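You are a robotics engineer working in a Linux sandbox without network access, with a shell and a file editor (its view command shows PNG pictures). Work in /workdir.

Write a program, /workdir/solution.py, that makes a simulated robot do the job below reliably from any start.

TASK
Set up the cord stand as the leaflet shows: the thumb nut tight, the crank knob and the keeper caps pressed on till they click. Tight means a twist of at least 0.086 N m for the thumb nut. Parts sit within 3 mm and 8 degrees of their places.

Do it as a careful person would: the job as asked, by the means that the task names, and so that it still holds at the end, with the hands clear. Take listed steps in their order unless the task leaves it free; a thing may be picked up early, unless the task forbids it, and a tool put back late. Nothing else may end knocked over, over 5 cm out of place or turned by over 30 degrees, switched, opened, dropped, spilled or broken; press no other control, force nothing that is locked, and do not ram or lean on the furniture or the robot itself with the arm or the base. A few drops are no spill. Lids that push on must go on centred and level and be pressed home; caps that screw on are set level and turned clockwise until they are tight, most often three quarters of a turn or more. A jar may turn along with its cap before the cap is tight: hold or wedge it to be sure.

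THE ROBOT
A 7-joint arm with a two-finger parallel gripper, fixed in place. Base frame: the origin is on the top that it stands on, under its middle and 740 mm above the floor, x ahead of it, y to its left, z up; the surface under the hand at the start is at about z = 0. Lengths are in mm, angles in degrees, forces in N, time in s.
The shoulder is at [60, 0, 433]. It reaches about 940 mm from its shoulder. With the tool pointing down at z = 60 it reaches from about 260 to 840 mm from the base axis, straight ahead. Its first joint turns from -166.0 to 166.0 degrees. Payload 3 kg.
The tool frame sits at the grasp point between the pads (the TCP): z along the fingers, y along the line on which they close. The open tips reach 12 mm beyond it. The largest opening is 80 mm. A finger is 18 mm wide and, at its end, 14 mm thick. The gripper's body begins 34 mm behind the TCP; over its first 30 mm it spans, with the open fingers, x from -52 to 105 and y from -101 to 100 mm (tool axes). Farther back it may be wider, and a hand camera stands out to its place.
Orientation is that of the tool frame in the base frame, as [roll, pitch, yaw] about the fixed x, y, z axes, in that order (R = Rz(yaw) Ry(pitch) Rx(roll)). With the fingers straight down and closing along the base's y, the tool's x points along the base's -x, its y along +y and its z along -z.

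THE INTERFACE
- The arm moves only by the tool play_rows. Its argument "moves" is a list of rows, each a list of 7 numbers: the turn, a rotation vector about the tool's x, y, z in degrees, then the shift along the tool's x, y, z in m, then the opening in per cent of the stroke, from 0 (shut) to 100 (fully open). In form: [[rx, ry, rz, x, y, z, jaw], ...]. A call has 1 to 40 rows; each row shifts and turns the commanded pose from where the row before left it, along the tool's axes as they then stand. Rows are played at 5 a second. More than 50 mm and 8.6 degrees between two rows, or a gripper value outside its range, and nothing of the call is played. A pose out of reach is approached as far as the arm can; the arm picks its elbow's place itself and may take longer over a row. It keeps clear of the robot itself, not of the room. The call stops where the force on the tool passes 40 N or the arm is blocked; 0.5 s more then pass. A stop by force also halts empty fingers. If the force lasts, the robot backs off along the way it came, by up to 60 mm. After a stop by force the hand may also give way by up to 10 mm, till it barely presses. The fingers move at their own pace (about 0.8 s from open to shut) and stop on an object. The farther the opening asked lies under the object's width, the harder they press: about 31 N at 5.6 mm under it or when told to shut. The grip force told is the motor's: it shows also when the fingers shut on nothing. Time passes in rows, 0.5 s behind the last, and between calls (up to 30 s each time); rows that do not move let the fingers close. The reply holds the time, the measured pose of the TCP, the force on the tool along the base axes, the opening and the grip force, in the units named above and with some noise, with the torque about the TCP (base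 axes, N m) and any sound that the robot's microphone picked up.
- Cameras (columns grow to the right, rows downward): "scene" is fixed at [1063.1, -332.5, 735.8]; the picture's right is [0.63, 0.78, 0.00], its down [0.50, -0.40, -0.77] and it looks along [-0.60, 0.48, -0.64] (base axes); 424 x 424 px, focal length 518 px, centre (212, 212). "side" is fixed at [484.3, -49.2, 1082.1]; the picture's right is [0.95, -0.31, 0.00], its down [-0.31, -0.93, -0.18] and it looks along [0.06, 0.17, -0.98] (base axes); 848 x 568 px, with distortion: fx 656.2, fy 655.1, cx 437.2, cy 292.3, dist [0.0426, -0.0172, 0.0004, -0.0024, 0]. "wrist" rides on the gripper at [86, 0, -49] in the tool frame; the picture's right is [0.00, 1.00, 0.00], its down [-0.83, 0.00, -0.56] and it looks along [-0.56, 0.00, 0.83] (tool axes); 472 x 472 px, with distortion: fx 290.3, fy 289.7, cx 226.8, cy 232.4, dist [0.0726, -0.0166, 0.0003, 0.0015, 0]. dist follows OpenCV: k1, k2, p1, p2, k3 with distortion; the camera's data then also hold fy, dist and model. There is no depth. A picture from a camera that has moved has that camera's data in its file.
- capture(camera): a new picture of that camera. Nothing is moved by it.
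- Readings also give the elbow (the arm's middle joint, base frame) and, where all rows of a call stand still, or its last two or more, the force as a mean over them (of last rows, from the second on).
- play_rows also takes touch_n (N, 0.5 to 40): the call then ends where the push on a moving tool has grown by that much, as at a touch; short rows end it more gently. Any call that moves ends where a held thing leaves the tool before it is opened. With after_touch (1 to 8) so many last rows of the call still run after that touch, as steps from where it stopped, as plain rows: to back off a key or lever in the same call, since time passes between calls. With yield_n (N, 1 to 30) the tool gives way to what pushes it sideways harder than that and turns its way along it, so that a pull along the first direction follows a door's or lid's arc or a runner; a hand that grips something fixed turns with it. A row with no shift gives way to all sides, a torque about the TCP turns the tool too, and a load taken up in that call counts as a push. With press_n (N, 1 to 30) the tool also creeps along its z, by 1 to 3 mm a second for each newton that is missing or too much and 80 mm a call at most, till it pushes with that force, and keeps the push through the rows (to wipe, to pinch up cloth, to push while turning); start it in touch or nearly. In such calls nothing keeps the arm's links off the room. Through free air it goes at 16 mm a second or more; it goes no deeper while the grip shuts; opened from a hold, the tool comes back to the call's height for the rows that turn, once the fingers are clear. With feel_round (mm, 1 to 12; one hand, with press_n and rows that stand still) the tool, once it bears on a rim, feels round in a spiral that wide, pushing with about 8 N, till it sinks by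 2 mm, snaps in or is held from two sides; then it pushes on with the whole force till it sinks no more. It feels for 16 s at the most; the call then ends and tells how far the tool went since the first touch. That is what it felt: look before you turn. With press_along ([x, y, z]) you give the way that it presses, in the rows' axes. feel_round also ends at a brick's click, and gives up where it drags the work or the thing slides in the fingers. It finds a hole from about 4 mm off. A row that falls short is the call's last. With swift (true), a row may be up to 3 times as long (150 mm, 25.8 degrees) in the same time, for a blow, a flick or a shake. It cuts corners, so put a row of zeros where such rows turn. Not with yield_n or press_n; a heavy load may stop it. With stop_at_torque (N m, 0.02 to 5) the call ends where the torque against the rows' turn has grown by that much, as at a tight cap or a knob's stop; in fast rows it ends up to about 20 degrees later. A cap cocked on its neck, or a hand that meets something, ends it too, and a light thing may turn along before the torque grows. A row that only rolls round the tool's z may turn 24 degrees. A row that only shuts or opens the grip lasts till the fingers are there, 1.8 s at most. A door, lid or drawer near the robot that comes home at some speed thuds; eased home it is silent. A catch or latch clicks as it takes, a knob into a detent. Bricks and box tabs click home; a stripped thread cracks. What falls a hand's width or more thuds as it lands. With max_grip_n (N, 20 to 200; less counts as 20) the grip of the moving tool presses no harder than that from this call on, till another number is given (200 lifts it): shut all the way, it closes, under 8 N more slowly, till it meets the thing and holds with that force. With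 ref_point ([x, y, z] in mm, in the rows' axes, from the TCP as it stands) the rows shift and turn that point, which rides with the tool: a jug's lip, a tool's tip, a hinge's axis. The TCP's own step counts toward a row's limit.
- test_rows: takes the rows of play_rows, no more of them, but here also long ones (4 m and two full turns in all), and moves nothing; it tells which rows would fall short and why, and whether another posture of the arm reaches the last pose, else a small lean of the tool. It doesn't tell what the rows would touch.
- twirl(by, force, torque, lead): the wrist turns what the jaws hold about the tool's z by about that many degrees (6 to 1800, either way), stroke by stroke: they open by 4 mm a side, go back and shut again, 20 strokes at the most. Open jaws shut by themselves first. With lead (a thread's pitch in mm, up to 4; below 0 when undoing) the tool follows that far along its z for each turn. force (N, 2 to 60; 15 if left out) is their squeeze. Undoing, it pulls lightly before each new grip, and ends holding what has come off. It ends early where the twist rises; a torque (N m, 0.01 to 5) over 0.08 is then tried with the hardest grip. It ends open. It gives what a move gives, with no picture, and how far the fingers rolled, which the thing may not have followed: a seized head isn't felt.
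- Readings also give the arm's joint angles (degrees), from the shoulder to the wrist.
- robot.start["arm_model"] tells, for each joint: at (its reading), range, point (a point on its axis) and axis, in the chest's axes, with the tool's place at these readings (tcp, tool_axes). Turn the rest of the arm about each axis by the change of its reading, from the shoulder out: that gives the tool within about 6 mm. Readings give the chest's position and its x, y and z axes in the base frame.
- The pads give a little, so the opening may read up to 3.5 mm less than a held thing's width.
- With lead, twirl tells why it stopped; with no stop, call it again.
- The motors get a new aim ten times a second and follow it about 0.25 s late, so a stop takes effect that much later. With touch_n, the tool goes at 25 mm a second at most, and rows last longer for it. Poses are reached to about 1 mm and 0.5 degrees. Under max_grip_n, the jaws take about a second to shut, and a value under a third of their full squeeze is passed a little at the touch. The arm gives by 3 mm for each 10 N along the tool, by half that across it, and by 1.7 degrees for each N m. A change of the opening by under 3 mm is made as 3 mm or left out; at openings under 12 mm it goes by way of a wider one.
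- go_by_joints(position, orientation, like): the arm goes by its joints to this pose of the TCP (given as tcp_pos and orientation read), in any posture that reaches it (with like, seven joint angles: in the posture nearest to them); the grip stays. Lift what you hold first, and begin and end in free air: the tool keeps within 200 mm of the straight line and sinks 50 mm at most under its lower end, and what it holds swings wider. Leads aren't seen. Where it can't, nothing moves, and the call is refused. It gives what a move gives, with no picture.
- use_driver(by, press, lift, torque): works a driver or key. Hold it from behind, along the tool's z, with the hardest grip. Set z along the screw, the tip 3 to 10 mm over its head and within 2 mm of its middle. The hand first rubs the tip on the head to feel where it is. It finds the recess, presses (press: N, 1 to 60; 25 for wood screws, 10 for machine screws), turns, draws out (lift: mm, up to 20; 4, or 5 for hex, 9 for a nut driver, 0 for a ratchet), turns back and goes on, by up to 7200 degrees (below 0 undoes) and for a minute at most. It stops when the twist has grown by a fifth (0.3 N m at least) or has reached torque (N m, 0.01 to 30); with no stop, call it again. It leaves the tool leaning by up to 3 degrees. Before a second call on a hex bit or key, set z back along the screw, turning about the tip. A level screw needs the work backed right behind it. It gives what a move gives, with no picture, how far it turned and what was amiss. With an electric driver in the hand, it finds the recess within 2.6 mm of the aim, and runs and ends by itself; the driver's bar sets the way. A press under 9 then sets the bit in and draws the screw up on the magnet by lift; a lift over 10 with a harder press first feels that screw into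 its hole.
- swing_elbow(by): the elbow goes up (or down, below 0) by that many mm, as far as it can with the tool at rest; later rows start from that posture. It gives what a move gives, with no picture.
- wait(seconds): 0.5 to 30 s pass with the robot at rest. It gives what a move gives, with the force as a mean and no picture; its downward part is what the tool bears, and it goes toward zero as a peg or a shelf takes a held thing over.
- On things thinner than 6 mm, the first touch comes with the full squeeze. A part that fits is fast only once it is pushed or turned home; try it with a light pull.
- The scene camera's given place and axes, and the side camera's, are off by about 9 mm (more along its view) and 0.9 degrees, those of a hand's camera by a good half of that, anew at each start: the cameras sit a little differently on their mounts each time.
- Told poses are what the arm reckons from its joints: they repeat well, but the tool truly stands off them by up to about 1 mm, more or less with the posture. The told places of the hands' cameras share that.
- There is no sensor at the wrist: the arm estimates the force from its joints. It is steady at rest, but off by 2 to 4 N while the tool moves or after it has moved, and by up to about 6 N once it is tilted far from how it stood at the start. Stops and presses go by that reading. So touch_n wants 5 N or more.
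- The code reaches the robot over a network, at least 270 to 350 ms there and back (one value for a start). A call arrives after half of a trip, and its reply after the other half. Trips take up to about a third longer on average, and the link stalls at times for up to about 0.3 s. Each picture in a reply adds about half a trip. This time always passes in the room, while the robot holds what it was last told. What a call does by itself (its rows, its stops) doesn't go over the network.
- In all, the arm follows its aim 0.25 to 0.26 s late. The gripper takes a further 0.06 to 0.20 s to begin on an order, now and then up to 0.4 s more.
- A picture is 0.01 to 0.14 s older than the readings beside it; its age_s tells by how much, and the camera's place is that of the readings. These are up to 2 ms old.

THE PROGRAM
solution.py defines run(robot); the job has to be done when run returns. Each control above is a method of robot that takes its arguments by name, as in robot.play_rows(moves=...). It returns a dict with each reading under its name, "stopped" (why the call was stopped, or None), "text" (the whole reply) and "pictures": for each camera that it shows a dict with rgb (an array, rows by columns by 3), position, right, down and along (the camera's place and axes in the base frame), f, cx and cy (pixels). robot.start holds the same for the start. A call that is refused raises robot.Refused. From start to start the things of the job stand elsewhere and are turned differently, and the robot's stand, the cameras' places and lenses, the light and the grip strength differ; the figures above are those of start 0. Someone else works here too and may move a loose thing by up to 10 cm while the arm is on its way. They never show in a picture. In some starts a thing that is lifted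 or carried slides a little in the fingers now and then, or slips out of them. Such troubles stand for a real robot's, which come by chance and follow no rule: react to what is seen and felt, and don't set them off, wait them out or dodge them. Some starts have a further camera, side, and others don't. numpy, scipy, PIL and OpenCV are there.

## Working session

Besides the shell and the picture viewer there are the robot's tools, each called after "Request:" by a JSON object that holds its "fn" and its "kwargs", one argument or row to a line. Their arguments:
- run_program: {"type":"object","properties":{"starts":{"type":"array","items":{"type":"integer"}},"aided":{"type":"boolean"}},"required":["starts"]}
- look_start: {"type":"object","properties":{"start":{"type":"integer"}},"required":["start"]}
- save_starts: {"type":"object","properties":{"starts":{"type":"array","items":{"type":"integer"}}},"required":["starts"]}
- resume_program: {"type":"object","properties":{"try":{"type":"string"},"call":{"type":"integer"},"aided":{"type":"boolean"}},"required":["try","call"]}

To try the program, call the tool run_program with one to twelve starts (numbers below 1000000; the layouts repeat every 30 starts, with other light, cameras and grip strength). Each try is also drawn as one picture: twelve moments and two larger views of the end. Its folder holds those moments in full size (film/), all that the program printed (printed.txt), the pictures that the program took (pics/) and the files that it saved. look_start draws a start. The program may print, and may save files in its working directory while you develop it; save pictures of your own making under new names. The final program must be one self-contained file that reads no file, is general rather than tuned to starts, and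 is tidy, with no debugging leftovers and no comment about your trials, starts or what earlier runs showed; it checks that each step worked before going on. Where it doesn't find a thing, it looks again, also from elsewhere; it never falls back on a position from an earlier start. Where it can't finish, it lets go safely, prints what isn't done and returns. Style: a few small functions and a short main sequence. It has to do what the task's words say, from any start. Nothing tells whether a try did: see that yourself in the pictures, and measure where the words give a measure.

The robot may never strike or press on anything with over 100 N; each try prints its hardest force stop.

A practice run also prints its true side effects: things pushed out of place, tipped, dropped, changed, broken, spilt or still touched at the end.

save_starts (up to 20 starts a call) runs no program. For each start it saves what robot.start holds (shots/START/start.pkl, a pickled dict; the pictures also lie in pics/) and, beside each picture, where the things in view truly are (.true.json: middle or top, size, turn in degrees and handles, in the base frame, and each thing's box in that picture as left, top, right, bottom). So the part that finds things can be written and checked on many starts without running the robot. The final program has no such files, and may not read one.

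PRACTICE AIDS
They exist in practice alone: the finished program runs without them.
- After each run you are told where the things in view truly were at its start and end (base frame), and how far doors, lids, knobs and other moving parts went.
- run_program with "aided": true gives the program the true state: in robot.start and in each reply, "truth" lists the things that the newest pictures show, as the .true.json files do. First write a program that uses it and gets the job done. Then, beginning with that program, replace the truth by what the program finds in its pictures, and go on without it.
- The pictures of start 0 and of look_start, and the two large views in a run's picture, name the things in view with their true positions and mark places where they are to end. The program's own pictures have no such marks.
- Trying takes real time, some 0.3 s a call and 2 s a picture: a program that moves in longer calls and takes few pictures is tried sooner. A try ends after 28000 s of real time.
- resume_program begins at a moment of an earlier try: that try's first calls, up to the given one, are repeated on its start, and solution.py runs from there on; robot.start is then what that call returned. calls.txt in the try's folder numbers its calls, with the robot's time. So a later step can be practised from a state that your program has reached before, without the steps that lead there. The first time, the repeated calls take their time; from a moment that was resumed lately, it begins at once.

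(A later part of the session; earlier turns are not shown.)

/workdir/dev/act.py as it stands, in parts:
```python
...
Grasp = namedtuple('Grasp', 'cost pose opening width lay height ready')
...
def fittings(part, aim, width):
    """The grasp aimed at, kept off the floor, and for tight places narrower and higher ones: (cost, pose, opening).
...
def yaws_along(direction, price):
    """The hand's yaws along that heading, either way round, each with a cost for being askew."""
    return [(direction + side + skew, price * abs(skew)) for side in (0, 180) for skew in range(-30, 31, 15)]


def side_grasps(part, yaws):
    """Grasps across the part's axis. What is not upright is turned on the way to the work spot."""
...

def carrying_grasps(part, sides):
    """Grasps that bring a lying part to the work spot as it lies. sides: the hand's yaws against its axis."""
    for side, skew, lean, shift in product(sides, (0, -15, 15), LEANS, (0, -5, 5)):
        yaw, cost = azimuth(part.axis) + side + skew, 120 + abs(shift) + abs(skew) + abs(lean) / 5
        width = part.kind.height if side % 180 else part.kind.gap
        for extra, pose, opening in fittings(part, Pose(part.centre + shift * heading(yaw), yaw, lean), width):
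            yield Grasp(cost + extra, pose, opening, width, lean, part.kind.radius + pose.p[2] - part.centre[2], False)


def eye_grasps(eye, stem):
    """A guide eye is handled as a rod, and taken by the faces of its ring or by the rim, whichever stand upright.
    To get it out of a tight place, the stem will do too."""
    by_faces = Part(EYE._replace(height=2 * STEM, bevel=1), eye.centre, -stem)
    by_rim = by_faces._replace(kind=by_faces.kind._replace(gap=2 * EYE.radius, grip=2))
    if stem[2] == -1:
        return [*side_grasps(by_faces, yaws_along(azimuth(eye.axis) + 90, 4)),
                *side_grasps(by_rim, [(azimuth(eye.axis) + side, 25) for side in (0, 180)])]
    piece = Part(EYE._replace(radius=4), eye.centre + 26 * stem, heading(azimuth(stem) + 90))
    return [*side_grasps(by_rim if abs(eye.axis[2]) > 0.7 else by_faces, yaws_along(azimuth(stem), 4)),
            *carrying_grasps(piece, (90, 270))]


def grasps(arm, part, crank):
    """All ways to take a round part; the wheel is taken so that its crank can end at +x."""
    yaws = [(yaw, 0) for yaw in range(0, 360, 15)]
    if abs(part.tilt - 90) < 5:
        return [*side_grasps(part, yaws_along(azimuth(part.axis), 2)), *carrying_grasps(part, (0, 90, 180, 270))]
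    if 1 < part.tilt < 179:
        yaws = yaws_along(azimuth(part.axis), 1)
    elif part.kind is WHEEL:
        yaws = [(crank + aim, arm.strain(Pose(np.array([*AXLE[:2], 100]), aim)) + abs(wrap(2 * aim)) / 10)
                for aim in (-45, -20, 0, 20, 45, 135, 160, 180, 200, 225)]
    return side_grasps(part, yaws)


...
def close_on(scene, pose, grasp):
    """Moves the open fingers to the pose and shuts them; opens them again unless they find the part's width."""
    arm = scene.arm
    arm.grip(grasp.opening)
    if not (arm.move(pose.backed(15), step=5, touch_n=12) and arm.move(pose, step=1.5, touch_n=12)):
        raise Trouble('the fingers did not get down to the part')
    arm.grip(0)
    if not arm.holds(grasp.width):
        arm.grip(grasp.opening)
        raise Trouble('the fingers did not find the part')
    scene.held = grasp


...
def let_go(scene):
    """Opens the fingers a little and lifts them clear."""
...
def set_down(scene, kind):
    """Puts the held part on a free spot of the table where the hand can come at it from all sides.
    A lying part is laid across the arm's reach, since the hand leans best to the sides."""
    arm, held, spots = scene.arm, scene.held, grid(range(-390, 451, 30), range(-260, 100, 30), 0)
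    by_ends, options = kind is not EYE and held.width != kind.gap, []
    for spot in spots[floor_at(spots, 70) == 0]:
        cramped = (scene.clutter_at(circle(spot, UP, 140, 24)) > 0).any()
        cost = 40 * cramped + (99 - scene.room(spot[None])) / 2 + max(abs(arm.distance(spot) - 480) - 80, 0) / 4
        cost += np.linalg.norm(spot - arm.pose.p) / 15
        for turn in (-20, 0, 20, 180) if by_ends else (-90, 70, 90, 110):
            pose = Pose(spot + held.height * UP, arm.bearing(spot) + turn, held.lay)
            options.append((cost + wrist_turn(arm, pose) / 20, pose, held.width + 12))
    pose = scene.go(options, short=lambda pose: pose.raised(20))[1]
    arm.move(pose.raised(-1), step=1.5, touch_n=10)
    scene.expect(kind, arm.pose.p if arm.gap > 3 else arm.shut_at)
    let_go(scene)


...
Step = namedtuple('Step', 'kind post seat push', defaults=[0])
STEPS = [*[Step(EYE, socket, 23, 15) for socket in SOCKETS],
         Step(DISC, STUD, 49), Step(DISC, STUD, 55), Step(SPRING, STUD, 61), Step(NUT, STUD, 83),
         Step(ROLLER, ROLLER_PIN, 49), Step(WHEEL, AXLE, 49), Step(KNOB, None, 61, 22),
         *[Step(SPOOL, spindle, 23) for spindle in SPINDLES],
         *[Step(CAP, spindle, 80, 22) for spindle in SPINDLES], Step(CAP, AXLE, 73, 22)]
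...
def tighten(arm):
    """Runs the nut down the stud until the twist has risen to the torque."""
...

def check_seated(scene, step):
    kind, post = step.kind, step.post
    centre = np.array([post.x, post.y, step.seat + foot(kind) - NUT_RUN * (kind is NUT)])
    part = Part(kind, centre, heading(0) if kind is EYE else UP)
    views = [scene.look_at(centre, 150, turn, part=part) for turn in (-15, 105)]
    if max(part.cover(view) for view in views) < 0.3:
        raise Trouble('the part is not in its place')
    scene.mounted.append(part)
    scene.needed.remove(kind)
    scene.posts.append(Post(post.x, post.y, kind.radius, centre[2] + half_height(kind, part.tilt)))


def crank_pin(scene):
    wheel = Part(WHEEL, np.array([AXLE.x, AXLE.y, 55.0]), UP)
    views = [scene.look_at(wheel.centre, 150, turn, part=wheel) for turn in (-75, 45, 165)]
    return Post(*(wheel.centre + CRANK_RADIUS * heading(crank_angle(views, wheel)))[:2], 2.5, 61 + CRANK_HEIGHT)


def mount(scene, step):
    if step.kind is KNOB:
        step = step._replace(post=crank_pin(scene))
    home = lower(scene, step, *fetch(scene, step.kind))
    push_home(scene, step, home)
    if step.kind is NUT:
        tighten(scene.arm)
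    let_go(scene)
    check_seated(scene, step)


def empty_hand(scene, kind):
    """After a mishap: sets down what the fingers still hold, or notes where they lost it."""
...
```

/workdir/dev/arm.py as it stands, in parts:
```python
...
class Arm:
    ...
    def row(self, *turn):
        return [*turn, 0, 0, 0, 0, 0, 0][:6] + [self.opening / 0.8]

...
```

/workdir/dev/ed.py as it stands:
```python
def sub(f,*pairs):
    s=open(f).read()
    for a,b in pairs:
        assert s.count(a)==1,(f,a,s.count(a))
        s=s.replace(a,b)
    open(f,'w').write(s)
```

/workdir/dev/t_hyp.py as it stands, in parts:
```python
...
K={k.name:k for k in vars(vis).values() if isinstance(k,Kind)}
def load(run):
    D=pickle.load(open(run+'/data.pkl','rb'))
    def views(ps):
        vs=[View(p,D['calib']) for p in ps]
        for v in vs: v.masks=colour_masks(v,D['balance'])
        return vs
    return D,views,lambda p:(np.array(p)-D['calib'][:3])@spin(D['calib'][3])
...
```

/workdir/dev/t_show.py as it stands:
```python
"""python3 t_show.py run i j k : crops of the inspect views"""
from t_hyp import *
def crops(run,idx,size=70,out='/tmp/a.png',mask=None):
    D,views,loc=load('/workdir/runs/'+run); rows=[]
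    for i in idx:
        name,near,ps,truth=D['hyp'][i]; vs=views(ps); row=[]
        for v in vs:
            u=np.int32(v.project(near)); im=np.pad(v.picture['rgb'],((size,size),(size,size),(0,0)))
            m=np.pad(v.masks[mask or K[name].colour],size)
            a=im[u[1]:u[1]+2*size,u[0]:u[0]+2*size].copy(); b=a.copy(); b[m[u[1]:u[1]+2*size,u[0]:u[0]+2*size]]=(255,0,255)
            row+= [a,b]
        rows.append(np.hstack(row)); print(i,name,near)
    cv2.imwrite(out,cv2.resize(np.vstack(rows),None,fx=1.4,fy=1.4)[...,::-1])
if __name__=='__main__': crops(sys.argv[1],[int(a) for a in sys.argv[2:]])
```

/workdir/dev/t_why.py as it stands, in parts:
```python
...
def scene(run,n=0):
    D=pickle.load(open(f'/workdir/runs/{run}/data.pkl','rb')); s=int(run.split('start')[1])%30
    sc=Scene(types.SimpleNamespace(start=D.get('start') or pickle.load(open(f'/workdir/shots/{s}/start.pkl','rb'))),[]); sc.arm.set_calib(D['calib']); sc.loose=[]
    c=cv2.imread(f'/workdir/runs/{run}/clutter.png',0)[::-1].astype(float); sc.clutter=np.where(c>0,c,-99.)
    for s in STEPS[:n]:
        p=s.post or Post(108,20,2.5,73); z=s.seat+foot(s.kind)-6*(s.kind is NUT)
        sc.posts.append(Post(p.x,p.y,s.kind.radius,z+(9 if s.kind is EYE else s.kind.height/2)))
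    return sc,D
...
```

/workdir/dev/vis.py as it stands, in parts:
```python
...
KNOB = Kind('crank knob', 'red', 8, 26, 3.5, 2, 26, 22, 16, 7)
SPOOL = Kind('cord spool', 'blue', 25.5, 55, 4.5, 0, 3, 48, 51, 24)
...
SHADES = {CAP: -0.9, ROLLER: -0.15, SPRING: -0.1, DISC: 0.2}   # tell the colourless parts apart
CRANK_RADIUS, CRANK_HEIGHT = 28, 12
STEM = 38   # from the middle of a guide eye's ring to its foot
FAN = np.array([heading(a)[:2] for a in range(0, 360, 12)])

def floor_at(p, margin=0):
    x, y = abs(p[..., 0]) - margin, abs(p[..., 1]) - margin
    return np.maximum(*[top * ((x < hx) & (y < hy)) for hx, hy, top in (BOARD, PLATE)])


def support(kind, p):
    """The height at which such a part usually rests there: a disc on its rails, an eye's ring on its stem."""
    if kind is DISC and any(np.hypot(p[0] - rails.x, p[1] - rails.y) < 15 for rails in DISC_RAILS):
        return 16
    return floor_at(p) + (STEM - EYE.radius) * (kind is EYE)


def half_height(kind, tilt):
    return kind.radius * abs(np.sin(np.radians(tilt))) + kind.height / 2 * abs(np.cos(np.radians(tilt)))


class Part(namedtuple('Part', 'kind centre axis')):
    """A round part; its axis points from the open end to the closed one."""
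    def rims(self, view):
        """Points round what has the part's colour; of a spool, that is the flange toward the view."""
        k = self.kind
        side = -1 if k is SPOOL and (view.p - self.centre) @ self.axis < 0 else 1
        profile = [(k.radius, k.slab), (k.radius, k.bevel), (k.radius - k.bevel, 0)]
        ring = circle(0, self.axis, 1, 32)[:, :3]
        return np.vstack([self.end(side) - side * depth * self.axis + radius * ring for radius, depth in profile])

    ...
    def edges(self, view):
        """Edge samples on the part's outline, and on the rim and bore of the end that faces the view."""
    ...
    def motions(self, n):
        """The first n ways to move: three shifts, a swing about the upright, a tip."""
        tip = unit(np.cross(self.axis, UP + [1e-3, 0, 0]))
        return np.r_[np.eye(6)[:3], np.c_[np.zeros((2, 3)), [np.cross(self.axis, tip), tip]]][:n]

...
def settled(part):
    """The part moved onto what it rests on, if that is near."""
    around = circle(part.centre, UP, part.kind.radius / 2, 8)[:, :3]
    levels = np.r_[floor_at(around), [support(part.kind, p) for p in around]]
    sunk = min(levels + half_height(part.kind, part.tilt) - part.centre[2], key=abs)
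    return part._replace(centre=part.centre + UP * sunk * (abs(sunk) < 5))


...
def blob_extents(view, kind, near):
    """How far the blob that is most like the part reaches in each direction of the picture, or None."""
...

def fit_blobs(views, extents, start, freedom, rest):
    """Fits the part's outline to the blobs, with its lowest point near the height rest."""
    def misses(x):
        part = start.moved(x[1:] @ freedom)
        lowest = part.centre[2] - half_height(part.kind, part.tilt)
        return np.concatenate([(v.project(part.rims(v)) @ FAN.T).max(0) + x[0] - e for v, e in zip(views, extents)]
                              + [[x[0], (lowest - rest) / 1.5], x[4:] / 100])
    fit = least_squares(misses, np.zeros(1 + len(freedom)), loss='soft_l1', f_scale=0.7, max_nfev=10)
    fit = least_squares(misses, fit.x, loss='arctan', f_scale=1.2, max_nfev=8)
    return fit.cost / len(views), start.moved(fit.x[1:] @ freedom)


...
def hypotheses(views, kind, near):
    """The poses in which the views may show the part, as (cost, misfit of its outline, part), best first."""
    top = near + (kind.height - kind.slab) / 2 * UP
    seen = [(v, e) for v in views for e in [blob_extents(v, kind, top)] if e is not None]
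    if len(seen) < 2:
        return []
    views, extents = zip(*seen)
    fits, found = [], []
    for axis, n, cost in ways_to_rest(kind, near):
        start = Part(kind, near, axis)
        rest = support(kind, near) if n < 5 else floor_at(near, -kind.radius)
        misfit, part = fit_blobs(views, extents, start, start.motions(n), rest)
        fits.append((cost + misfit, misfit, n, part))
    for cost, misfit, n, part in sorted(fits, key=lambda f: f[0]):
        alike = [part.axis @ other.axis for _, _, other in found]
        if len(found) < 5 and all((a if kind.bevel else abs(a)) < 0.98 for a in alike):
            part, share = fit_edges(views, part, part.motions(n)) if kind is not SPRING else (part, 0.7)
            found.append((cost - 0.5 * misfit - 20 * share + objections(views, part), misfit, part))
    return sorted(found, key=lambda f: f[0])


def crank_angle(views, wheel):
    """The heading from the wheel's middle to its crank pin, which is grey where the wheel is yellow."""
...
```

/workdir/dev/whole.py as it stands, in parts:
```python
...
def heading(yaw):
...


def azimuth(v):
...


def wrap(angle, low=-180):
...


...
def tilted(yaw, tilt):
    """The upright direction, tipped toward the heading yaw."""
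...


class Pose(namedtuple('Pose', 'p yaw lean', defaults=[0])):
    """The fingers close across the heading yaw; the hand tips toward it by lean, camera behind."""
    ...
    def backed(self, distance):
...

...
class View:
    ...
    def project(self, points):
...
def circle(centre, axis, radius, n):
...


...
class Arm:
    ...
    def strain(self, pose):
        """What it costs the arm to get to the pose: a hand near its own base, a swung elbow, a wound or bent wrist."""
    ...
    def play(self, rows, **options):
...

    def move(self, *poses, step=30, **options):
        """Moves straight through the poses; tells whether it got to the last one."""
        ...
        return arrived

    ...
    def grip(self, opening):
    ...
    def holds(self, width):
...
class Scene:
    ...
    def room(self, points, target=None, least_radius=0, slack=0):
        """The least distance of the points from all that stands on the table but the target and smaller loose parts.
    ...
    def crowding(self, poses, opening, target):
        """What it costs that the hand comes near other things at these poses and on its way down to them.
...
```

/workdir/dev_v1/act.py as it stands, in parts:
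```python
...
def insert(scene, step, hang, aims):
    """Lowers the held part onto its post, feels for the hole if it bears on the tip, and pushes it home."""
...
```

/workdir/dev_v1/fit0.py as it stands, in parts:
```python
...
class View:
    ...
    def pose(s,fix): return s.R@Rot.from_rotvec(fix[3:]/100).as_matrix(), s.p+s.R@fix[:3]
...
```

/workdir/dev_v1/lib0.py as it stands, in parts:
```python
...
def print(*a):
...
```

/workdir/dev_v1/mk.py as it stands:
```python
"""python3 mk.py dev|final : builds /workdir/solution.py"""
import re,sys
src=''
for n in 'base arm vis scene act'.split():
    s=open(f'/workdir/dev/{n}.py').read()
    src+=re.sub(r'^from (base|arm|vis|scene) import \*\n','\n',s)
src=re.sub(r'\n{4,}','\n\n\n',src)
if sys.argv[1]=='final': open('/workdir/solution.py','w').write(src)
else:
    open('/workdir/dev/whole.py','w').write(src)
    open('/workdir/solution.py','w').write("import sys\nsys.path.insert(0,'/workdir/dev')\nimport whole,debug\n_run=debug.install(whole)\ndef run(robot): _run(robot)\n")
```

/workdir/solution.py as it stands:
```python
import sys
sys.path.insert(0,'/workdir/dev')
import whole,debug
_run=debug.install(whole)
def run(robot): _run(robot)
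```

```bash
cd /workdir/dev && cp act.py /tmp/act_old.py && cat > t_cov.py <<'EOF'
"""share of random drops on and round the plate for which the hand has room"""
from t_why import *
import time
rng=np.random.default_rng(0)
def clear(sc,pts,r): return sc.room(np.array(pts))>r
def trial(n,N=14):
    sc,D=scene('042_start52',n); kind=STEPS[n].kind; bad=[]; t=time.time(); k=0
    while k<N:
        c=np.r_[rng.uniform(-125,125),rng.uniform(-68,68),21.]; az=rng.uniform(0,360)
        if kind is EYE:
            stem=heading(az); c[2]=25; p=Part(EYE,c,UP)
            if not(clear(sc,[c],9) and clear(sc,[c+s*stem for s in (15,25,34)],4)): continue
            W=eye_grasps(p,stem)
        else:
            tilt=90*(kind is not DISC and rng.random()<0.7); c[2]+=half_height(kind,tilt); p=Part(kind,c,tilted(az,tilt))
            if not clear(sc,circle(c,UP,max(kind.radius,kind.height/2),12)[:,:3],0): continue
            W=list(grasps(sc.arm,p,0))
        k+=1; W.sort(key=lambda g:g.cost)
        if not any(sc.crowding([g.pose.backed(45),g.pose],g.opening,p)<np.inf and sc.arm.strain(g.pose)<np.inf for g in W): bad.append((int(c[0]),int(c[1]),round(p.tilt)))
    print(n,kind.name,f'{len(bad)}/{N}',bad,f'{time.time()-t:.0f}s',flush=True)
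for n in map(int,sys.argv[1:]): trial(n)
EOF
(timeout 500 python3 t_cov.py 1 3 4 5 > /tmp/c1.txt &  timeout 500 python3 t_cov.py 6 8 11 13 > /tmp/c2.txt; wait); cat /tmp/c1.txt /tmp/c2.txt
```

```text
1 guide eye 3/14 [(55, 3, 0), (-65, 51, 0), (-98, 17, 0)] 13s
3 tension disc 0/14 [] 7s
4 spring 2/14 [(-83, -14, 90), (-78, 23, 90)] 19s
5 thumb nut 0/14 [] 14s
6 pinch roller 0/14 [] 17s
8 crank knob 1/14 [(-58, 5, 0)] 23s
11 keeper cap 6/14 [(0, 33, 90), (43, -24, 90), (1, 39, 90), (0, 34, 90), (56, -29, 0), (49, -23, 90)] 64s
13 keeper cap 5/14 [(22, 26, 90), (-9, -28, 90), (48, -41, 90), (-60, -46, 0), (44, -17, 90)] 62s
```

```bash
cd /workdir/dev && cat > /tmp/e.py <<'EOF'
import sys; sys.path.insert(0,'/workdir/dev')
from ed import sub
sub('act.py',('''def carrying_grasps(part, sides):
    """Grasps that bring a lying part to the work spot as it lies. sides: the hand's yaws against its axis."""
    for side, skew, lean, shift in product(sides, (0, -15, 15), LEANS, (0, -5, 5)):
        yaw, cost = azimuth(part.axis) + side + skew, 120 + abs(shift) + abs(skew) + abs(lean) / 5
        width = part.kind.height if side % 180 else part.kind.gap
        for extra, pose, opening in fittings(part, Pose(part.centre + shift * heading(yaw), yaw, lean), width):
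            yield Grasp(cost + extra, pose, opening, width, lean, part.kind.radius + pose.p[2] - part.centre[2], False)
''','''def carrying_grasps(part, turns):
    """Grasps that bring a lying part to the work spot as it lies. turns: the hand's yaws against its axis."""
    kind = part.kind
    for turn, lean, shift in product(turns, LEANS[1::2], (0, -5, 5)):
        yaw, cost = azimuth(part.axis) + turn, 120 + abs(shift) + wrap(4 * turn) ** 2 / 240 + abs(lean) / 5
        span = round(2 * half_height(kind, turn + 90))
        for extra, pose, opening in fittings(part, Pose(part.centre + shift * heading(yaw), yaw, lean), span):
            height = kind.radius + pose.p[2] - part.centre[2]
            yield Grasp(cost + extra, pose, opening, min(kind.height, kind.gap), lean, height, False)
'''),("""    piece = Part(EYE._replace(radius=4), eye.centre + 26 * stem, heading(azimuth(stem) + 90))
    return [*side_grasps(by_rim if abs(eye.axis[2]) > 0.7 else by_faces, yaws_along(azimuth(stem), 4)),
            *carrying_grasps(piece, (90, 270))]
""","""    pieces = [Part(EYE._replace(radius=4), eye.centre + along * stem, heading(azimuth(stem))) for along in (20, 32)]
    return [*side_grasps(by_rim if abs(eye.axis[2]) > 0.7 else by_faces, yaws_along(azimuth(stem), 4)),
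            *(way for piece in pieces for way in carrying_grasps(piece, [turn for turn, _ in yaws_along(0, 0)]))]
"""),("*carrying_grasps(part, (0, 90, 180, 270))]","*carrying_grasps(part, range(0, 360, 15))]"),
('''    """Moves the open fingers to the pose and shuts them; opens them again unless they find the part's width."""
''','''    """Moves the open fingers to the pose and shuts them; opens them again unless they find the part's width.
    A part that is only to be set down may be held askew."""
'''),("""    if not arm.holds(grasp.width):
        arm.grip(grasp.opening)
""","""    if not arm.holds(grasp.width) and not grasp.ready and grasp.width < arm.gap < grasp.opening - 8:
        grasp = grasp._replace(width=round(arm.gap + 1))
    if not arm.holds(grasp.width):
        arm.grip(grasp.opening)
"""),("kind is not EYE and held.width != kind.gap, []","kind is not EYE and abs(held.width - kind.gap) > 2, []"))
EOF
python3 /tmp/e.py; (timeout 550 python3 t_cov.py 1 4 11 > /tmp/c1.txt &  timeout 550 python3 t_cov.py 8 13 > /tmp/c2.txt; wait); cat /tmp/c1.txt /tmp/c2.txt
```

```text
1 guide eye 0/14 [] 11s
4 spring 1/14 [(-58, 5, 0)] 24s
11 keeper cap 6/14 [(53, -45, 0), (0, 33, 90), (43, -24, 90), (1, 39, 90), (0, 34, 90), (56, -29, 0)] 65s
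8 crank knob 2/14 [(34, -31, 90), (28, -15, 0)] 35s
13 keeper cap 6/14 [(-5, -36, 0), (-58, 5, 0), (53, -45, 0), (0, 33, 90), (43, -24, 90), (1, 39, 90)] 64s
```

```bash
cd /workdir/dev && cat t_hyp.py | head -40; cat > /tmp/e.py <<'EOF'
import sys; sys.path.insert(0,'/workdir/dev')
from ed import sub
sub('act.py',('''def check_seated(scene, step):
''','''def swing_crank(arm):
    """Leads the knob round to +x. That also takes the load off it, which would flick the wheel as the fingers open."""
    axle = np.array([AXLE.x, AXLE.y, arm.pose.p[2]])
    start = azimuth(arm.pose.p - axle)
    angles = np.linspace(start, 0, int(abs(start) / 8) + 2)
    arm.move(*[Pose(axle + CRANK_RADIUS * heading(a), arm.pose.yaw + a - start) for a in angles], step=1.5, touch_n=10)
    arm.play([arm.row()] * 3)


def check_seated(scene, step):
'''),("""        tighten(scene.arm)
    let_go(scene)
""","""        tighten(scene.arm)
    if step.kind is KNOB:
        swing_crank(scene.arm)
        step = step._replace(post=CRANK_PIN)
    let_go(scene)
"""),("""    return Post(*(wheel.centre + CRANK_RADIUS * heading(crank_angle(views, wheel)))[:2], 2.5, 61 + CRANK_HEIGHT)
""","""    x, y, _ = wheel.centre + CRANK_RADIUS * heading(crank_angle(views, wheel))
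    return CRANK_PIN._replace(x=x, y=y)
"""),("Step(KNOB, None, 61, 22)","Step(KNOB, CRANK_PIN, 61, 22)"))
sub('vis.py',("""CRANK_RADIUS, CRANK_HEIGHT = 28, 12
""","""CRANK_RADIUS, CRANK_HEIGHT = 28, 12
CRANK_PIN = Post(AXLE.x + CRANK_RADIUS, AXLE.y, 2.5, 73)   # where the leaflet shows it
"""))
EOF
python3 /tmp/e.py
```

```text
import pickle,sys,glob,numpy as np
from vis import *
import vis
np.set_printoptions(precision=1,suppress=True)
K={k.name:k for k in vars(vis).values() if isinstance(k,Kind)}
def load(run):
    D=pickle.load(open(run+'/data.pkl','rb'))
    def views(ps):
        vs=[View(p,D['calib']) for p in ps]
        for v in vs: v.masks=colour_masks(v,D['balance'])
        return vs
    return D,views,lambda p:(np.array(p)-D['calib'][:3])@spin(D['calib'][3])
if __name__=='__main__':
  import collections
  R=collections.defaultdict(list)
  for run in sorted(glob.glob('/workdir/runs/01[34]_*')):
    D,views,loc=load(run)
    for name,c,axis,ps,truth in D.get('seat') or []:
        vs=views(ps); part=Part(K[name],c,axis)
        f,share=fit_edges(vs,part,part.motions(3))
        R[name].append((min(part.cover(v) for v in vs),max(part.cover(v) for v in vs),share,np.hypot(*(f.centre-c)[:2]),(f.centre-c)[2]))
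  for n,r in R.items():
    r=np.array(r); print(n,len(r),'min',np.round(r.min(0),2).tolist(),'max',np.round(r.max(0),2).tolist())
```

```bash
cd /workdir/dev && cat > t_acc.py <<'EOF'
"""regression over stored inspections: python3 t_acc.py out pattern... [kind filter via env]"""
from t_hyp import *
import os
out=[]
for run in sorted(r for p in sys.argv[2:] for r in glob.glob(f'/workdir/runs/{p}_*')):
    try: D,views,loc=load(run)
    except Exception: continue
    for i,(name,near,ps,truth) in enumerate(D['hyp'] or []):
        if os.environ.get('KIND','') not in name: continue
        T=[t for t in truth or [] if t['name'].split()[-1]==name.split()[-1]]
        t=min(T,key=lambda t:np.linalg.norm(loc(t['centre'])-near),default=None)
        if t is None or np.linalg.norm(loc(t['centre'])-near)>80: t=None
        H=hypotheses(views(ps),K[name],near); ok=bool(H) and H[0][0]<5 and H[0][1]<17
        if t is None: res='false' if ok else 'none'
        elif not ok: res='rejected'
        else:
            p=settled(H[0][2]); e=np.linalg.norm(loc(t['centre'])-p.centre); dt=abs(p.tilt-t.get('tilt',0))
            if not p.kind.bevel: dt=min(dt,abs(180-p.tilt-t.get('tilt',0)))
            res='good' if (e<3 and dt<10 or name=='guide eye' and e<17 or 'wheel' in name and e<8) else 'bad'
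        out.append((run[-11:],i,name,res))
pickle.dump(out,open(sys.argv[1],'wb'))
import collections; print(collections.Counter(o[3] for o in out))
EOF
(KIND=spool timeout 550 python3 t_acc.py /tmp/o1.pkl '0[23]?' & KIND=spool timeout 550 python3 t_acc.py /tmp/o2.pkl '04?'; wait); python3 -c "
import pickle
for f in 'o1','o2': print([o[:2]+o[3:] for o in pickle.load(open(f'/tmp/{f}.pkl','rb')) if o[3] not in('good','none')])"
```

```text
Counter({'good': 28, 'rejected': 4, 'none': 1})
Counter({'good': 136, 'rejected': 20, 'none': 8, 'bad': 3})
[('030_start11', 18, 'bad'), ('036_start11', 24, 'bad'), ('036_start11', 33, 'rejected'), ('036_start24', 14, 'rejected'), ('036_start24', 24, 'rejected'), ('036_start24', 27, 'bad'), ('/036_start7', 34, 'rejected'), ('/036_start7', 36, 'rejected'), ('/036_start7', 40, 'rejected'), ('/036_start7', 42, 'rejected'), ('/036_start7', 43, 'rejected'), ('/036_start7', 44, 'rejected'), ('/036_start7', 50, 'rejected'), ('/036_start7', 51, 'rejected'), ('/036_start7', 52, 'rejected'), ('/036_start7', 53, 'rejected'), ('/036_start7', 54, 'rejected'), ('/036_start7', 55, 'rejected'), ('/036_start7', 56, 'rejected'), ('/036_start7', 57, 'rejected'), ('/036_start7', 58, 'rejected'), ('/036_start7', 59, 'rejected'), ('/036_start7', 60, 'rejected')]
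[('044_start70', 16, 'rejected'), ('044_start70', 17, 'rejected'), ('044_start70', 18, 'rejected'), ('044_start70', 20, 'rejected')]
```

```bash
cd /workdir/dev && cat > /tmp/e.py <<'EOF'
import sys; sys.path.insert(0,'/workdir/dev')
from ed import sub
sub('vis.py',("""        start = Part(kind, near, axis)
        rest = support(kind, near) if n < 5 else floor_at(near, -kind.radius)
""","""        rest = support(kind, near) if n < 5 else floor_at(near, -kind.radius)
        start = sighted(views, extents, Part(kind, near, axis), rest)
"""),('''def fit_blobs(views, extents, start, freedom, rest):
''','''def sighted(views, extents, part, rest):
    """The part moved to where the blobs' middles point, with its lowest point at the height rest."""
    rise = (part.kind.height - part.kind.slab) / 2 * abs(part.axis[2])
    height = rest + half_height(part.kind, part.tilt) + rise
    points = [v.hit(2 * e @ FAN / len(FAN), height) for v, e in zip(views, extents)]
    return part._replace(centre=np.median(points, 0) - rise * UP)


def fit_blobs(views, extents, start, freedom, rest):
'''))
EOF
cp vis.py /tmp/vis_before.py; python3 /tmp/e.py; (KIND=spool timeout 550 python3 t_acc.py /tmp/n1.pkl '0[23]?' & KIND=spool timeout 550 python3 t_acc.py /tmp/n2.pkl '04?'; wait); python3 -c "
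import pickle
for f in 'n1','n2': print([o[:2]+o[3:] for o in pickle.load(open(f'/tmp/{f}.pkl','rb')) if o[3] not in('good','none')])"
```

```text
Counter({'good': 30, 'rejected': 2, 'none': 1})
Counter({'good': 137, 'rejected': 17, 'none': 7, 'bad': 5, 'false': 1})
[('030_start11', 18, 'bad'), ('036_start11', 24, 'bad'), ('036_start11', 32, 'rejected'), ('036_start11', 33, 'rejected'), ('036_start24', 14, 'rejected'), ('036_start24', 24, 'bad'), ('036_start24', 27, 'bad'), ('/036_start7', 27, 'false'), ('/036_start7', 34, 'rejected'), ('/036_start7', 36, 'rejected'), ('/036_start7', 40, 'rejected'), ('/036_start7', 42, 'rejected'), ('/036_start7', 50, 'rejected'), ('/036_start7', 51, 'rejected'), ('/036_start7', 52, 'rejected'), ('/036_start7', 53, 'rejected'), ('/036_start7', 54, 'rejected'), ('/036_start7', 55, 'rejected'), ('/036_start7', 56, 'rejected'), ('/036_start7', 57, 'rejected'), ('/036_start7', 58, 'bad'), ('/036_start7', 59, 'rejected'), ('/036_start7', 60, 'rejected')]
[('044_start70', 17, 'rejected'), ('044_start70', 20, 'rejected')]
```

```bash
cd /workdir/dev && cat > /tmp/t.py <<'EOF'
import sys; sys.path.insert(0,'/workdir/dev')
from t_hyp import *
rows=[]
for run,i in (('044_start70',17),('044_start70',20),('036_start7',36),('036_start7',52),('036_start11',33),('036_start24',14)):
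    D,views,loc=load('/workdir/runs/'+run); name,near,ps,truth=D['hyp'][i]; vs=views(ps); row=[]
    t=min((t for t in truth if t['name'].endswith('spool')),key=lambda t:np.linalg.norm(loc(t['centre'])-near))
    H=hypotheses(vs,SPOOL,near); print(run,i,near,'true',loc(t['centre']),t['tilt'],[(round(c),round(m),p.centre,round(p.tilt)) for c,m,p in H[:2]])
    for v in vs:
        im=v.picture['rgb'].copy()
        cv2.drawContours(im,cv2.findContours(np.uint8(v.masks['blue']),0,1)[0],-1,(255,0,255),1)
        e=blob_extents(v,SPOOL,near+26*UP)
        if e is not None: cv2.circle(im,tuple(np.int32(2*e@FAN/30)),4,(255,0,0),-1)
        if H: cv2.polylines(im,[cv2.convexHull(np.int32(v.project(H[0][2].rims(v))))],True,(255,255,0),1)
        row.append(im[110:350,110:350])
    rows.append(np.hstack(row))
cv2.imwrite('/tmp/a.png',np.hstack([np.vstack(rows[:3]),np.vstack(rows[3:])])[...,::-1])
EOF
python3 /tmp/t.py
```

```text
044_start70 17 [-237.1 -113.2   36.5] true [-235.2  -72.8   35. ] 90 []
044_start70 20 [-233.4  -72.5   34.5] true [-235.2  -72.8   35. ] 90 []
036_start7 36 [ -32.6 -169.    27.5] true [ -67.  -218.4   25. ] 90 [(0, 21, array([ -67. , -217.5,   25.6]), 90), (9, 27, array([-101.6, -281.5,  -16.4]), 0)]
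036_start7 52 [ -99.3 -234.4   27.5] true [ -67.1 -205.7   26. ] 90 [(14, 30, array([ -86.7, -252.6,   52.5]), 0), (15, 32, array([ -89.2, -267.8,   25.4]), 90)]
036_start11 33 [ -89.9 -260.1   27.5] true [ -91.8 -235.3   27.1] 90 []
036_start24 14 [-120.6 -199.7   27.5] true [-133.7 -219.6   27.1] 90 []
```

View /tmp/a.png

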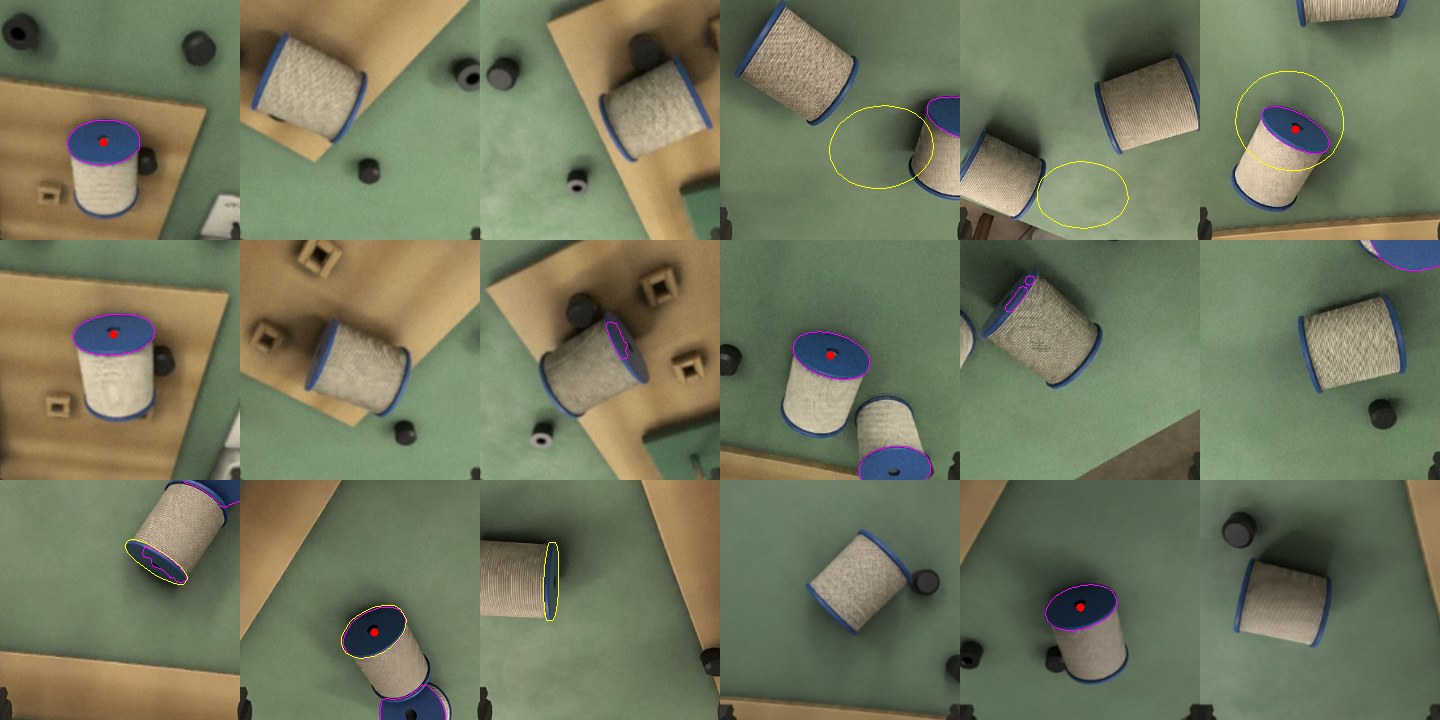

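```bash
cd /workdir/dev && cat > /tmp/e.py <<'EOF'
import sys; sys.path.insert(0,'/workdir/dev')
from ed import sub
sub('vis.py',('''    """The poses in which the views may show the part, as (cost, misfit of its outline, part), best first."""
''','''    """The poses in which the views may show the part, as (cost, misfit of its outline, part), best first.
    A lying spool may turn a flange to one view only; the others still show its edges."""
'''),("""    if len(seen) < 2:
        return []
    views, extents = zip(*seen)
    fits, found = [], []
""","""    if len(seen) < (1 if kind is SPOOL else 2):
        return []
    views, fits, found = views if kind is SPOOL else [v for v, _ in seen], [], []
"""),("sighted(views, extents, Part(kind, near, axis), rest)","sighted(seen, Part(kind, near, axis), rest)"),
("fit_blobs(views, extents, start, start.motions(n), rest)","fit_blobs(seen, start, start.motions(n), rest)"),
("def sighted(views, extents, part, rest):","def sighted(seen, part, rest):"),
("height) for v, e in zip(views, extents)]","height) for v, e in seen]"),
('''def fit_blobs(views, extents, start, freedom, rest):
    """Fits the part's outline to the blobs, with its lowest point near the height rest."""''','''def fit_blobs(seen, start, freedom, rest):
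    """Fits the part's outline to the blobs (view, extents), with its lowest point near the height rest."""'''),
("- e for v, e in zip(views, extents)]","- e for v, e in seen]"),("fit.cost / len(views), start","fit.cost / len(seen), start"))
EOF
python3 /tmp/e.py; (KIND=spool timeout 550 python3 t_acc.py /tmp/n1.pkl '0[23]?' & KIND=spool timeout 550 python3 t_acc.py /tmp/n2.pkl '04?'; wait); python3 -c "
import pickle
for f in 'n1','n2': print([o[:2]+o[3:] for o in pickle.load(open(f'/tmp/{f}.pkl','rb')) if o[3] not in('good','none')])"
```

```text
Counter({'good': 32, 'none': 1})
Counter({'good': 145, 'rejected': 9, 'none': 6, 'bad': 5, 'false': 2})
[('030_start11', 18, 'bad'), ('036_start11', 24, 'bad'), ('036_start24', 24, 'bad'), ('036_start24', 27, 'bad'), ('/036_start7', 27, 'false'), ('/036_start7', 34, 'rejected'), ('/036_start7', 36, 'rejected'), ('/036_start7', 41, 'false'), ('/036_start7', 51, 'rejected'), ('/036_start7', 52, 'rejected'), ('/036_start7', 54, 'rejected'), ('/036_start7', 56, 'rejected'), ('/036_start7', 57, 'rejected'), ('/036_start7', 58, 'bad'), ('/036_start7', 59, 'rejected'), ('/036_start7', 60, 'rejected')]
[]
```

```bash
cd /workdir/dev && cat > /tmp/t.py <<'EOF'
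import sys; sys.path.insert(0,'/workdir/dev')
from t_hyp import *
rows=[]
for run,i in (('030_start11',18),('036_start11',24),('036_start24',24),('036_start24',27),('036_start7',27),('036_start7',41),('036_start7',58),('036_start7',34),('036_start7',36),('036_start7',56)):
    D,views,loc=load('/workdir/runs/'+run); name,near,ps,truth=D['hyp'][i]; vs=views(ps); row=[]
    t=min((t for t in truth if t['name'].endswith('spool')),key=lambda t:np.linalg.norm(loc(t['centre'])-near))
    H=hypotheses(vs,SPOOL,near); print(run,i,near,'true',loc(t['centre']),t['tilt'],[(round(c),round(m),p.centre.round().tolist(),round(p.tilt)) for c,m,p in H[:1]])
EOF
python3 /tmp/t.py
```

```text
030_start11 18 [-101.6  -28.    48.5] true [-109.6    7.3   52.6] 0 [(-14, 5, [-109.0, 6.0, 50.0], 0)]
036_start11 24 [-112.7   25.    48.5] true [-113.1   26.3   52.1] 0 [(-13, 4, [-113.0, 26.0, 51.0], 0)]
036_start24 24 [-123.2 -154.3   27.5] true [-149.7 -206.6   27.1] 90 [(-8, 15, [-60.0, -200.0, 27.0], 0)]
036_start24 27 [-123.1 -154.    27.5] true [-149.7 -206.6   27.1] 90 [(-5, 16, [-62.0, -201.0, 28.0], 0)]
036_start7 27 [-97.9  37.8  48.5] true [-231.9   22.6   35. ] 90 [(-15, 2, [-232.0, 24.0, 35.0], 90)]
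036_start7 41 [-181.5 -165.5   27.5] true [-117.2 -227.6   26. ] 90 [(-15, 1, [-118.0, -227.0, 25.0], 90)]
036_start7 58 [ -78.9 -303.6   27.5] true [-121.4 -316.7   26. ] 90 [(-9, 13, [-68.0, -205.0, 26.0], 90)]
036_start7 34 [ -90.6 -259.8   27.5] true [ -98.1 -275.    36. ] 53 [(8, 19, [-93.0, -270.0, 36.0], 42)]
036_start7 36 [ -32.6 -169.    27.5] true [ -67.  -218.4   25. ] 90 [(-1, 21, [-67.0, -218.0, 25.0], 90)]
036_start7 56 [-122.2 -224.2   27.5] true [ -67.1 -205.7   26. ] 90 [(14, 32, [-110.0, -276.0, 55.0], 0)]
```

```bash
mkdir -p /tmp/old && cd /tmp/old && cp /workdir/dev/{base,arm,t_hyp,t_acc}.py . && cp /tmp/vis_before.py vis.py && (timeout 570 python3 t_acc.py /tmp/o.pkl '044' '037' '035' & (cd /workdir/dev; timeout 570 python3 t_acc.py /tmp/n.pkl '044' '037' '035'); wait); python3 -c "
import pickle
o,n=[pickle.load(open(f'/tmp/{f}.pkl','rb')) for f in 'on']
print([(a,b[3]) for a,b in zip(o,n) if a!=b]); print([b for b in n if b[3] in('bad','false','rejected')])"
```

```text
Counter({'good': 322, 'none': 25, 'rejected': 18, 'bad': 5})
Counter({'good': 326, 'none': 24, 'rejected': 14, 'bad': 5, 'false': 1})
[(('035_start24', 9, 'spring', 'none'), 'false'), (('044_start70', 16, 'cord spool', 'rejected'), 'good'), (('044_start70', 17, 'cord spool', 'rejected'), 'good'), (('044_start70', 18, 'cord spool', 'rejected'), 'good'), (('044_start70', 20, 'cord spool', 'rejected'), 'good')]
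[('035_start17', 20, 'keeper cap', 'bad'), ('035_start24', 5, 'spring', 'rejected'), ('035_start24', 9, 'spring', 'false'), ('/035_start7', 4, 'tension disc', 'rejected'), ('/035_start7', 5, 'tension disc', 'rejected'), ('/035_start7', 6, 'tension disc', 'rejected'), ('/035_start7', 7, 'tension disc', 'rejected'), ('/035_start7', 8, 'tension disc', 'rejected'), ('/035_start7', 9, 'tension disc', 'rejected'), ('/035_start7', 10, 'tension disc', 'rejected'), ('/035_start7', 11, 'tension disc', 'rejected'), ('/035_start7', 12, 'tension disc', 'rejected'), ('/035_start7', 13, 'tension disc', 'rejected'), ('/035_start7', 14, 'tension disc', 'rejected'), ('/037_start7', 7, 'thumb nut', 'bad'), ('044_start66', 22, 'keeper cap', 'rejected'), ('044_start67', 4, 'spring', 'bad'), ('044_start67', 9, 'thumb nut', 'bad'), ('044_start82', 7, 'spring', 'rejected'), ('044_start82', 11, 'thumb nut', 'bad')]
```

```bash
cd /workdir/dev && python3 t_show.py 035_start7 4 5 6 && cat > /tmp/t.py <<'EOF'
import sys; sys.path.insert(0,'/workdir/dev')
from t_hyp import *
for run,i in (('035_start7',4),('035_start7',5),('035_start7',6),('044_start67',4),('044_start67',9),('044_start82',11),('044_start82',7),('044_start66',22),('035_start24',9)):
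    D,views,loc=load('/workdir/runs/'+run); name,near,ps,truth=D['hyp'][i]; vs=views(ps); row=[]
    t=min((t for t in truth if t['name'].endswith(name.split()[-1])),key=lambda t:np.linalg.norm(loc(t['centre'])-near),default=None)
    H=hypotheses(vs,K[name],near); print(run,i,name,near,'true',t and (loc(t['centre']),t['tilt']),[(round(c),round(m),p.centre.round().tolist(),round(p.tilt)) for c,m,p in H[:2]])
EOF
python3 /tmp/t.py
```

```text
4 tension disc [197.5  25.8  12. ]
5 tension disc [ 11.8 -56.7  24. ]
6 tension disc [ 25.3 -62.7  19.3]
035_start7 4 tension disc [197.5  25.8  12. ] true (array([199.3,  31.3,  36. ]), 90) []
035_start7 5 tension disc [ 11.8 -56.7  24. ] true (array([ 2.8,  0.1, 52. ]), 0) [(8, 27, [25.0, -65.0, 21.0], 0), (22, 15, [25.0, -63.0, 19.0], 63)]
035_start7 6 tension disc [ 25.3 -62.7  19.3] true (array([ 2.8,  0.1, 52. ]), 0) [(9, 27, [25.0, -64.0, 21.0], 0), (17, 17, [24.0, -61.0, 23.0], 73)]
044_start67 4 spring [312.8 -40.1   8. ] true (array([313.4, -39.2,   5. ]), 90) [(-7, 9, [312.0, -40.0, 7.0], 51), (-7, 12, [313.0, -40.0, 7.0], 90)]
044_start67 9 thumb nut [ -77.4 -129.3    6.5] true (array([ -75.7, -126.1,   10. ]), 44) [(-7, 10, [-75.0, -128.0, 10.0], 42), (1, 12, [-75.0, -130.0, 12.0], 32)]
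044_start82 11 thumb nut [  8.7 -29.6  27.5] true (array([ 17.4, -48.9,  30. ]), 0) [(-7, 8, [18.0, -51.0, 28.0], 0), (0, 8, [18.0, -51.0, 29.0], 4)]
044_start82 7 spring [  30.4 -230.     8. ] true (array([ 108. , -233.8,    5. ]), 90) []
044_start66 22 keeper cap [-295.3  -36.9   17. ] true (array([-341.4,  -79.7,    8. ]), 0) []
035_start24 9 spring [-97.6 -21.2  29. ] true (array([334.8, 153.6,   7. ]), 99) [(-6, 16, [-98.0, -37.0, 82.0], 0), (-2, 22, [-98.0, -35.0, 80.0], 90)]
```

View /tmp/a.png

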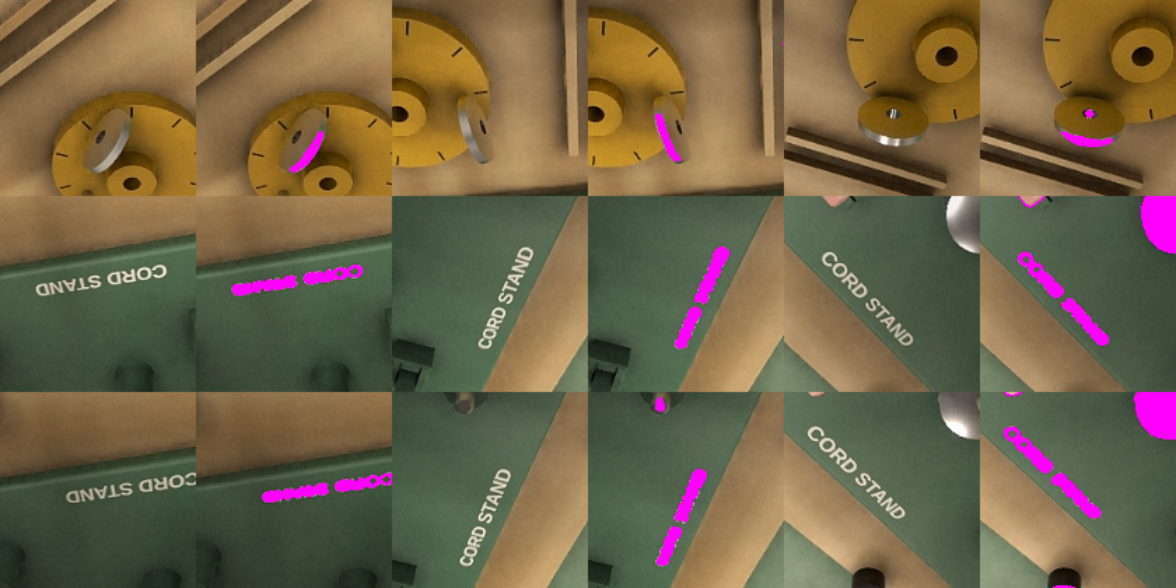

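```bash
cd /workdir/dev && echo '{"max":14,"per":2,"seed":3,"p":0.7}' > inject.json; python3 mk.py dev
```

```text
undefined: set() lines 1300 longest 126
eye [(0, 0, 0, 44, 8), (51, 50, -40, 40, 18), (44, 50, -32, 45, 8)]
```

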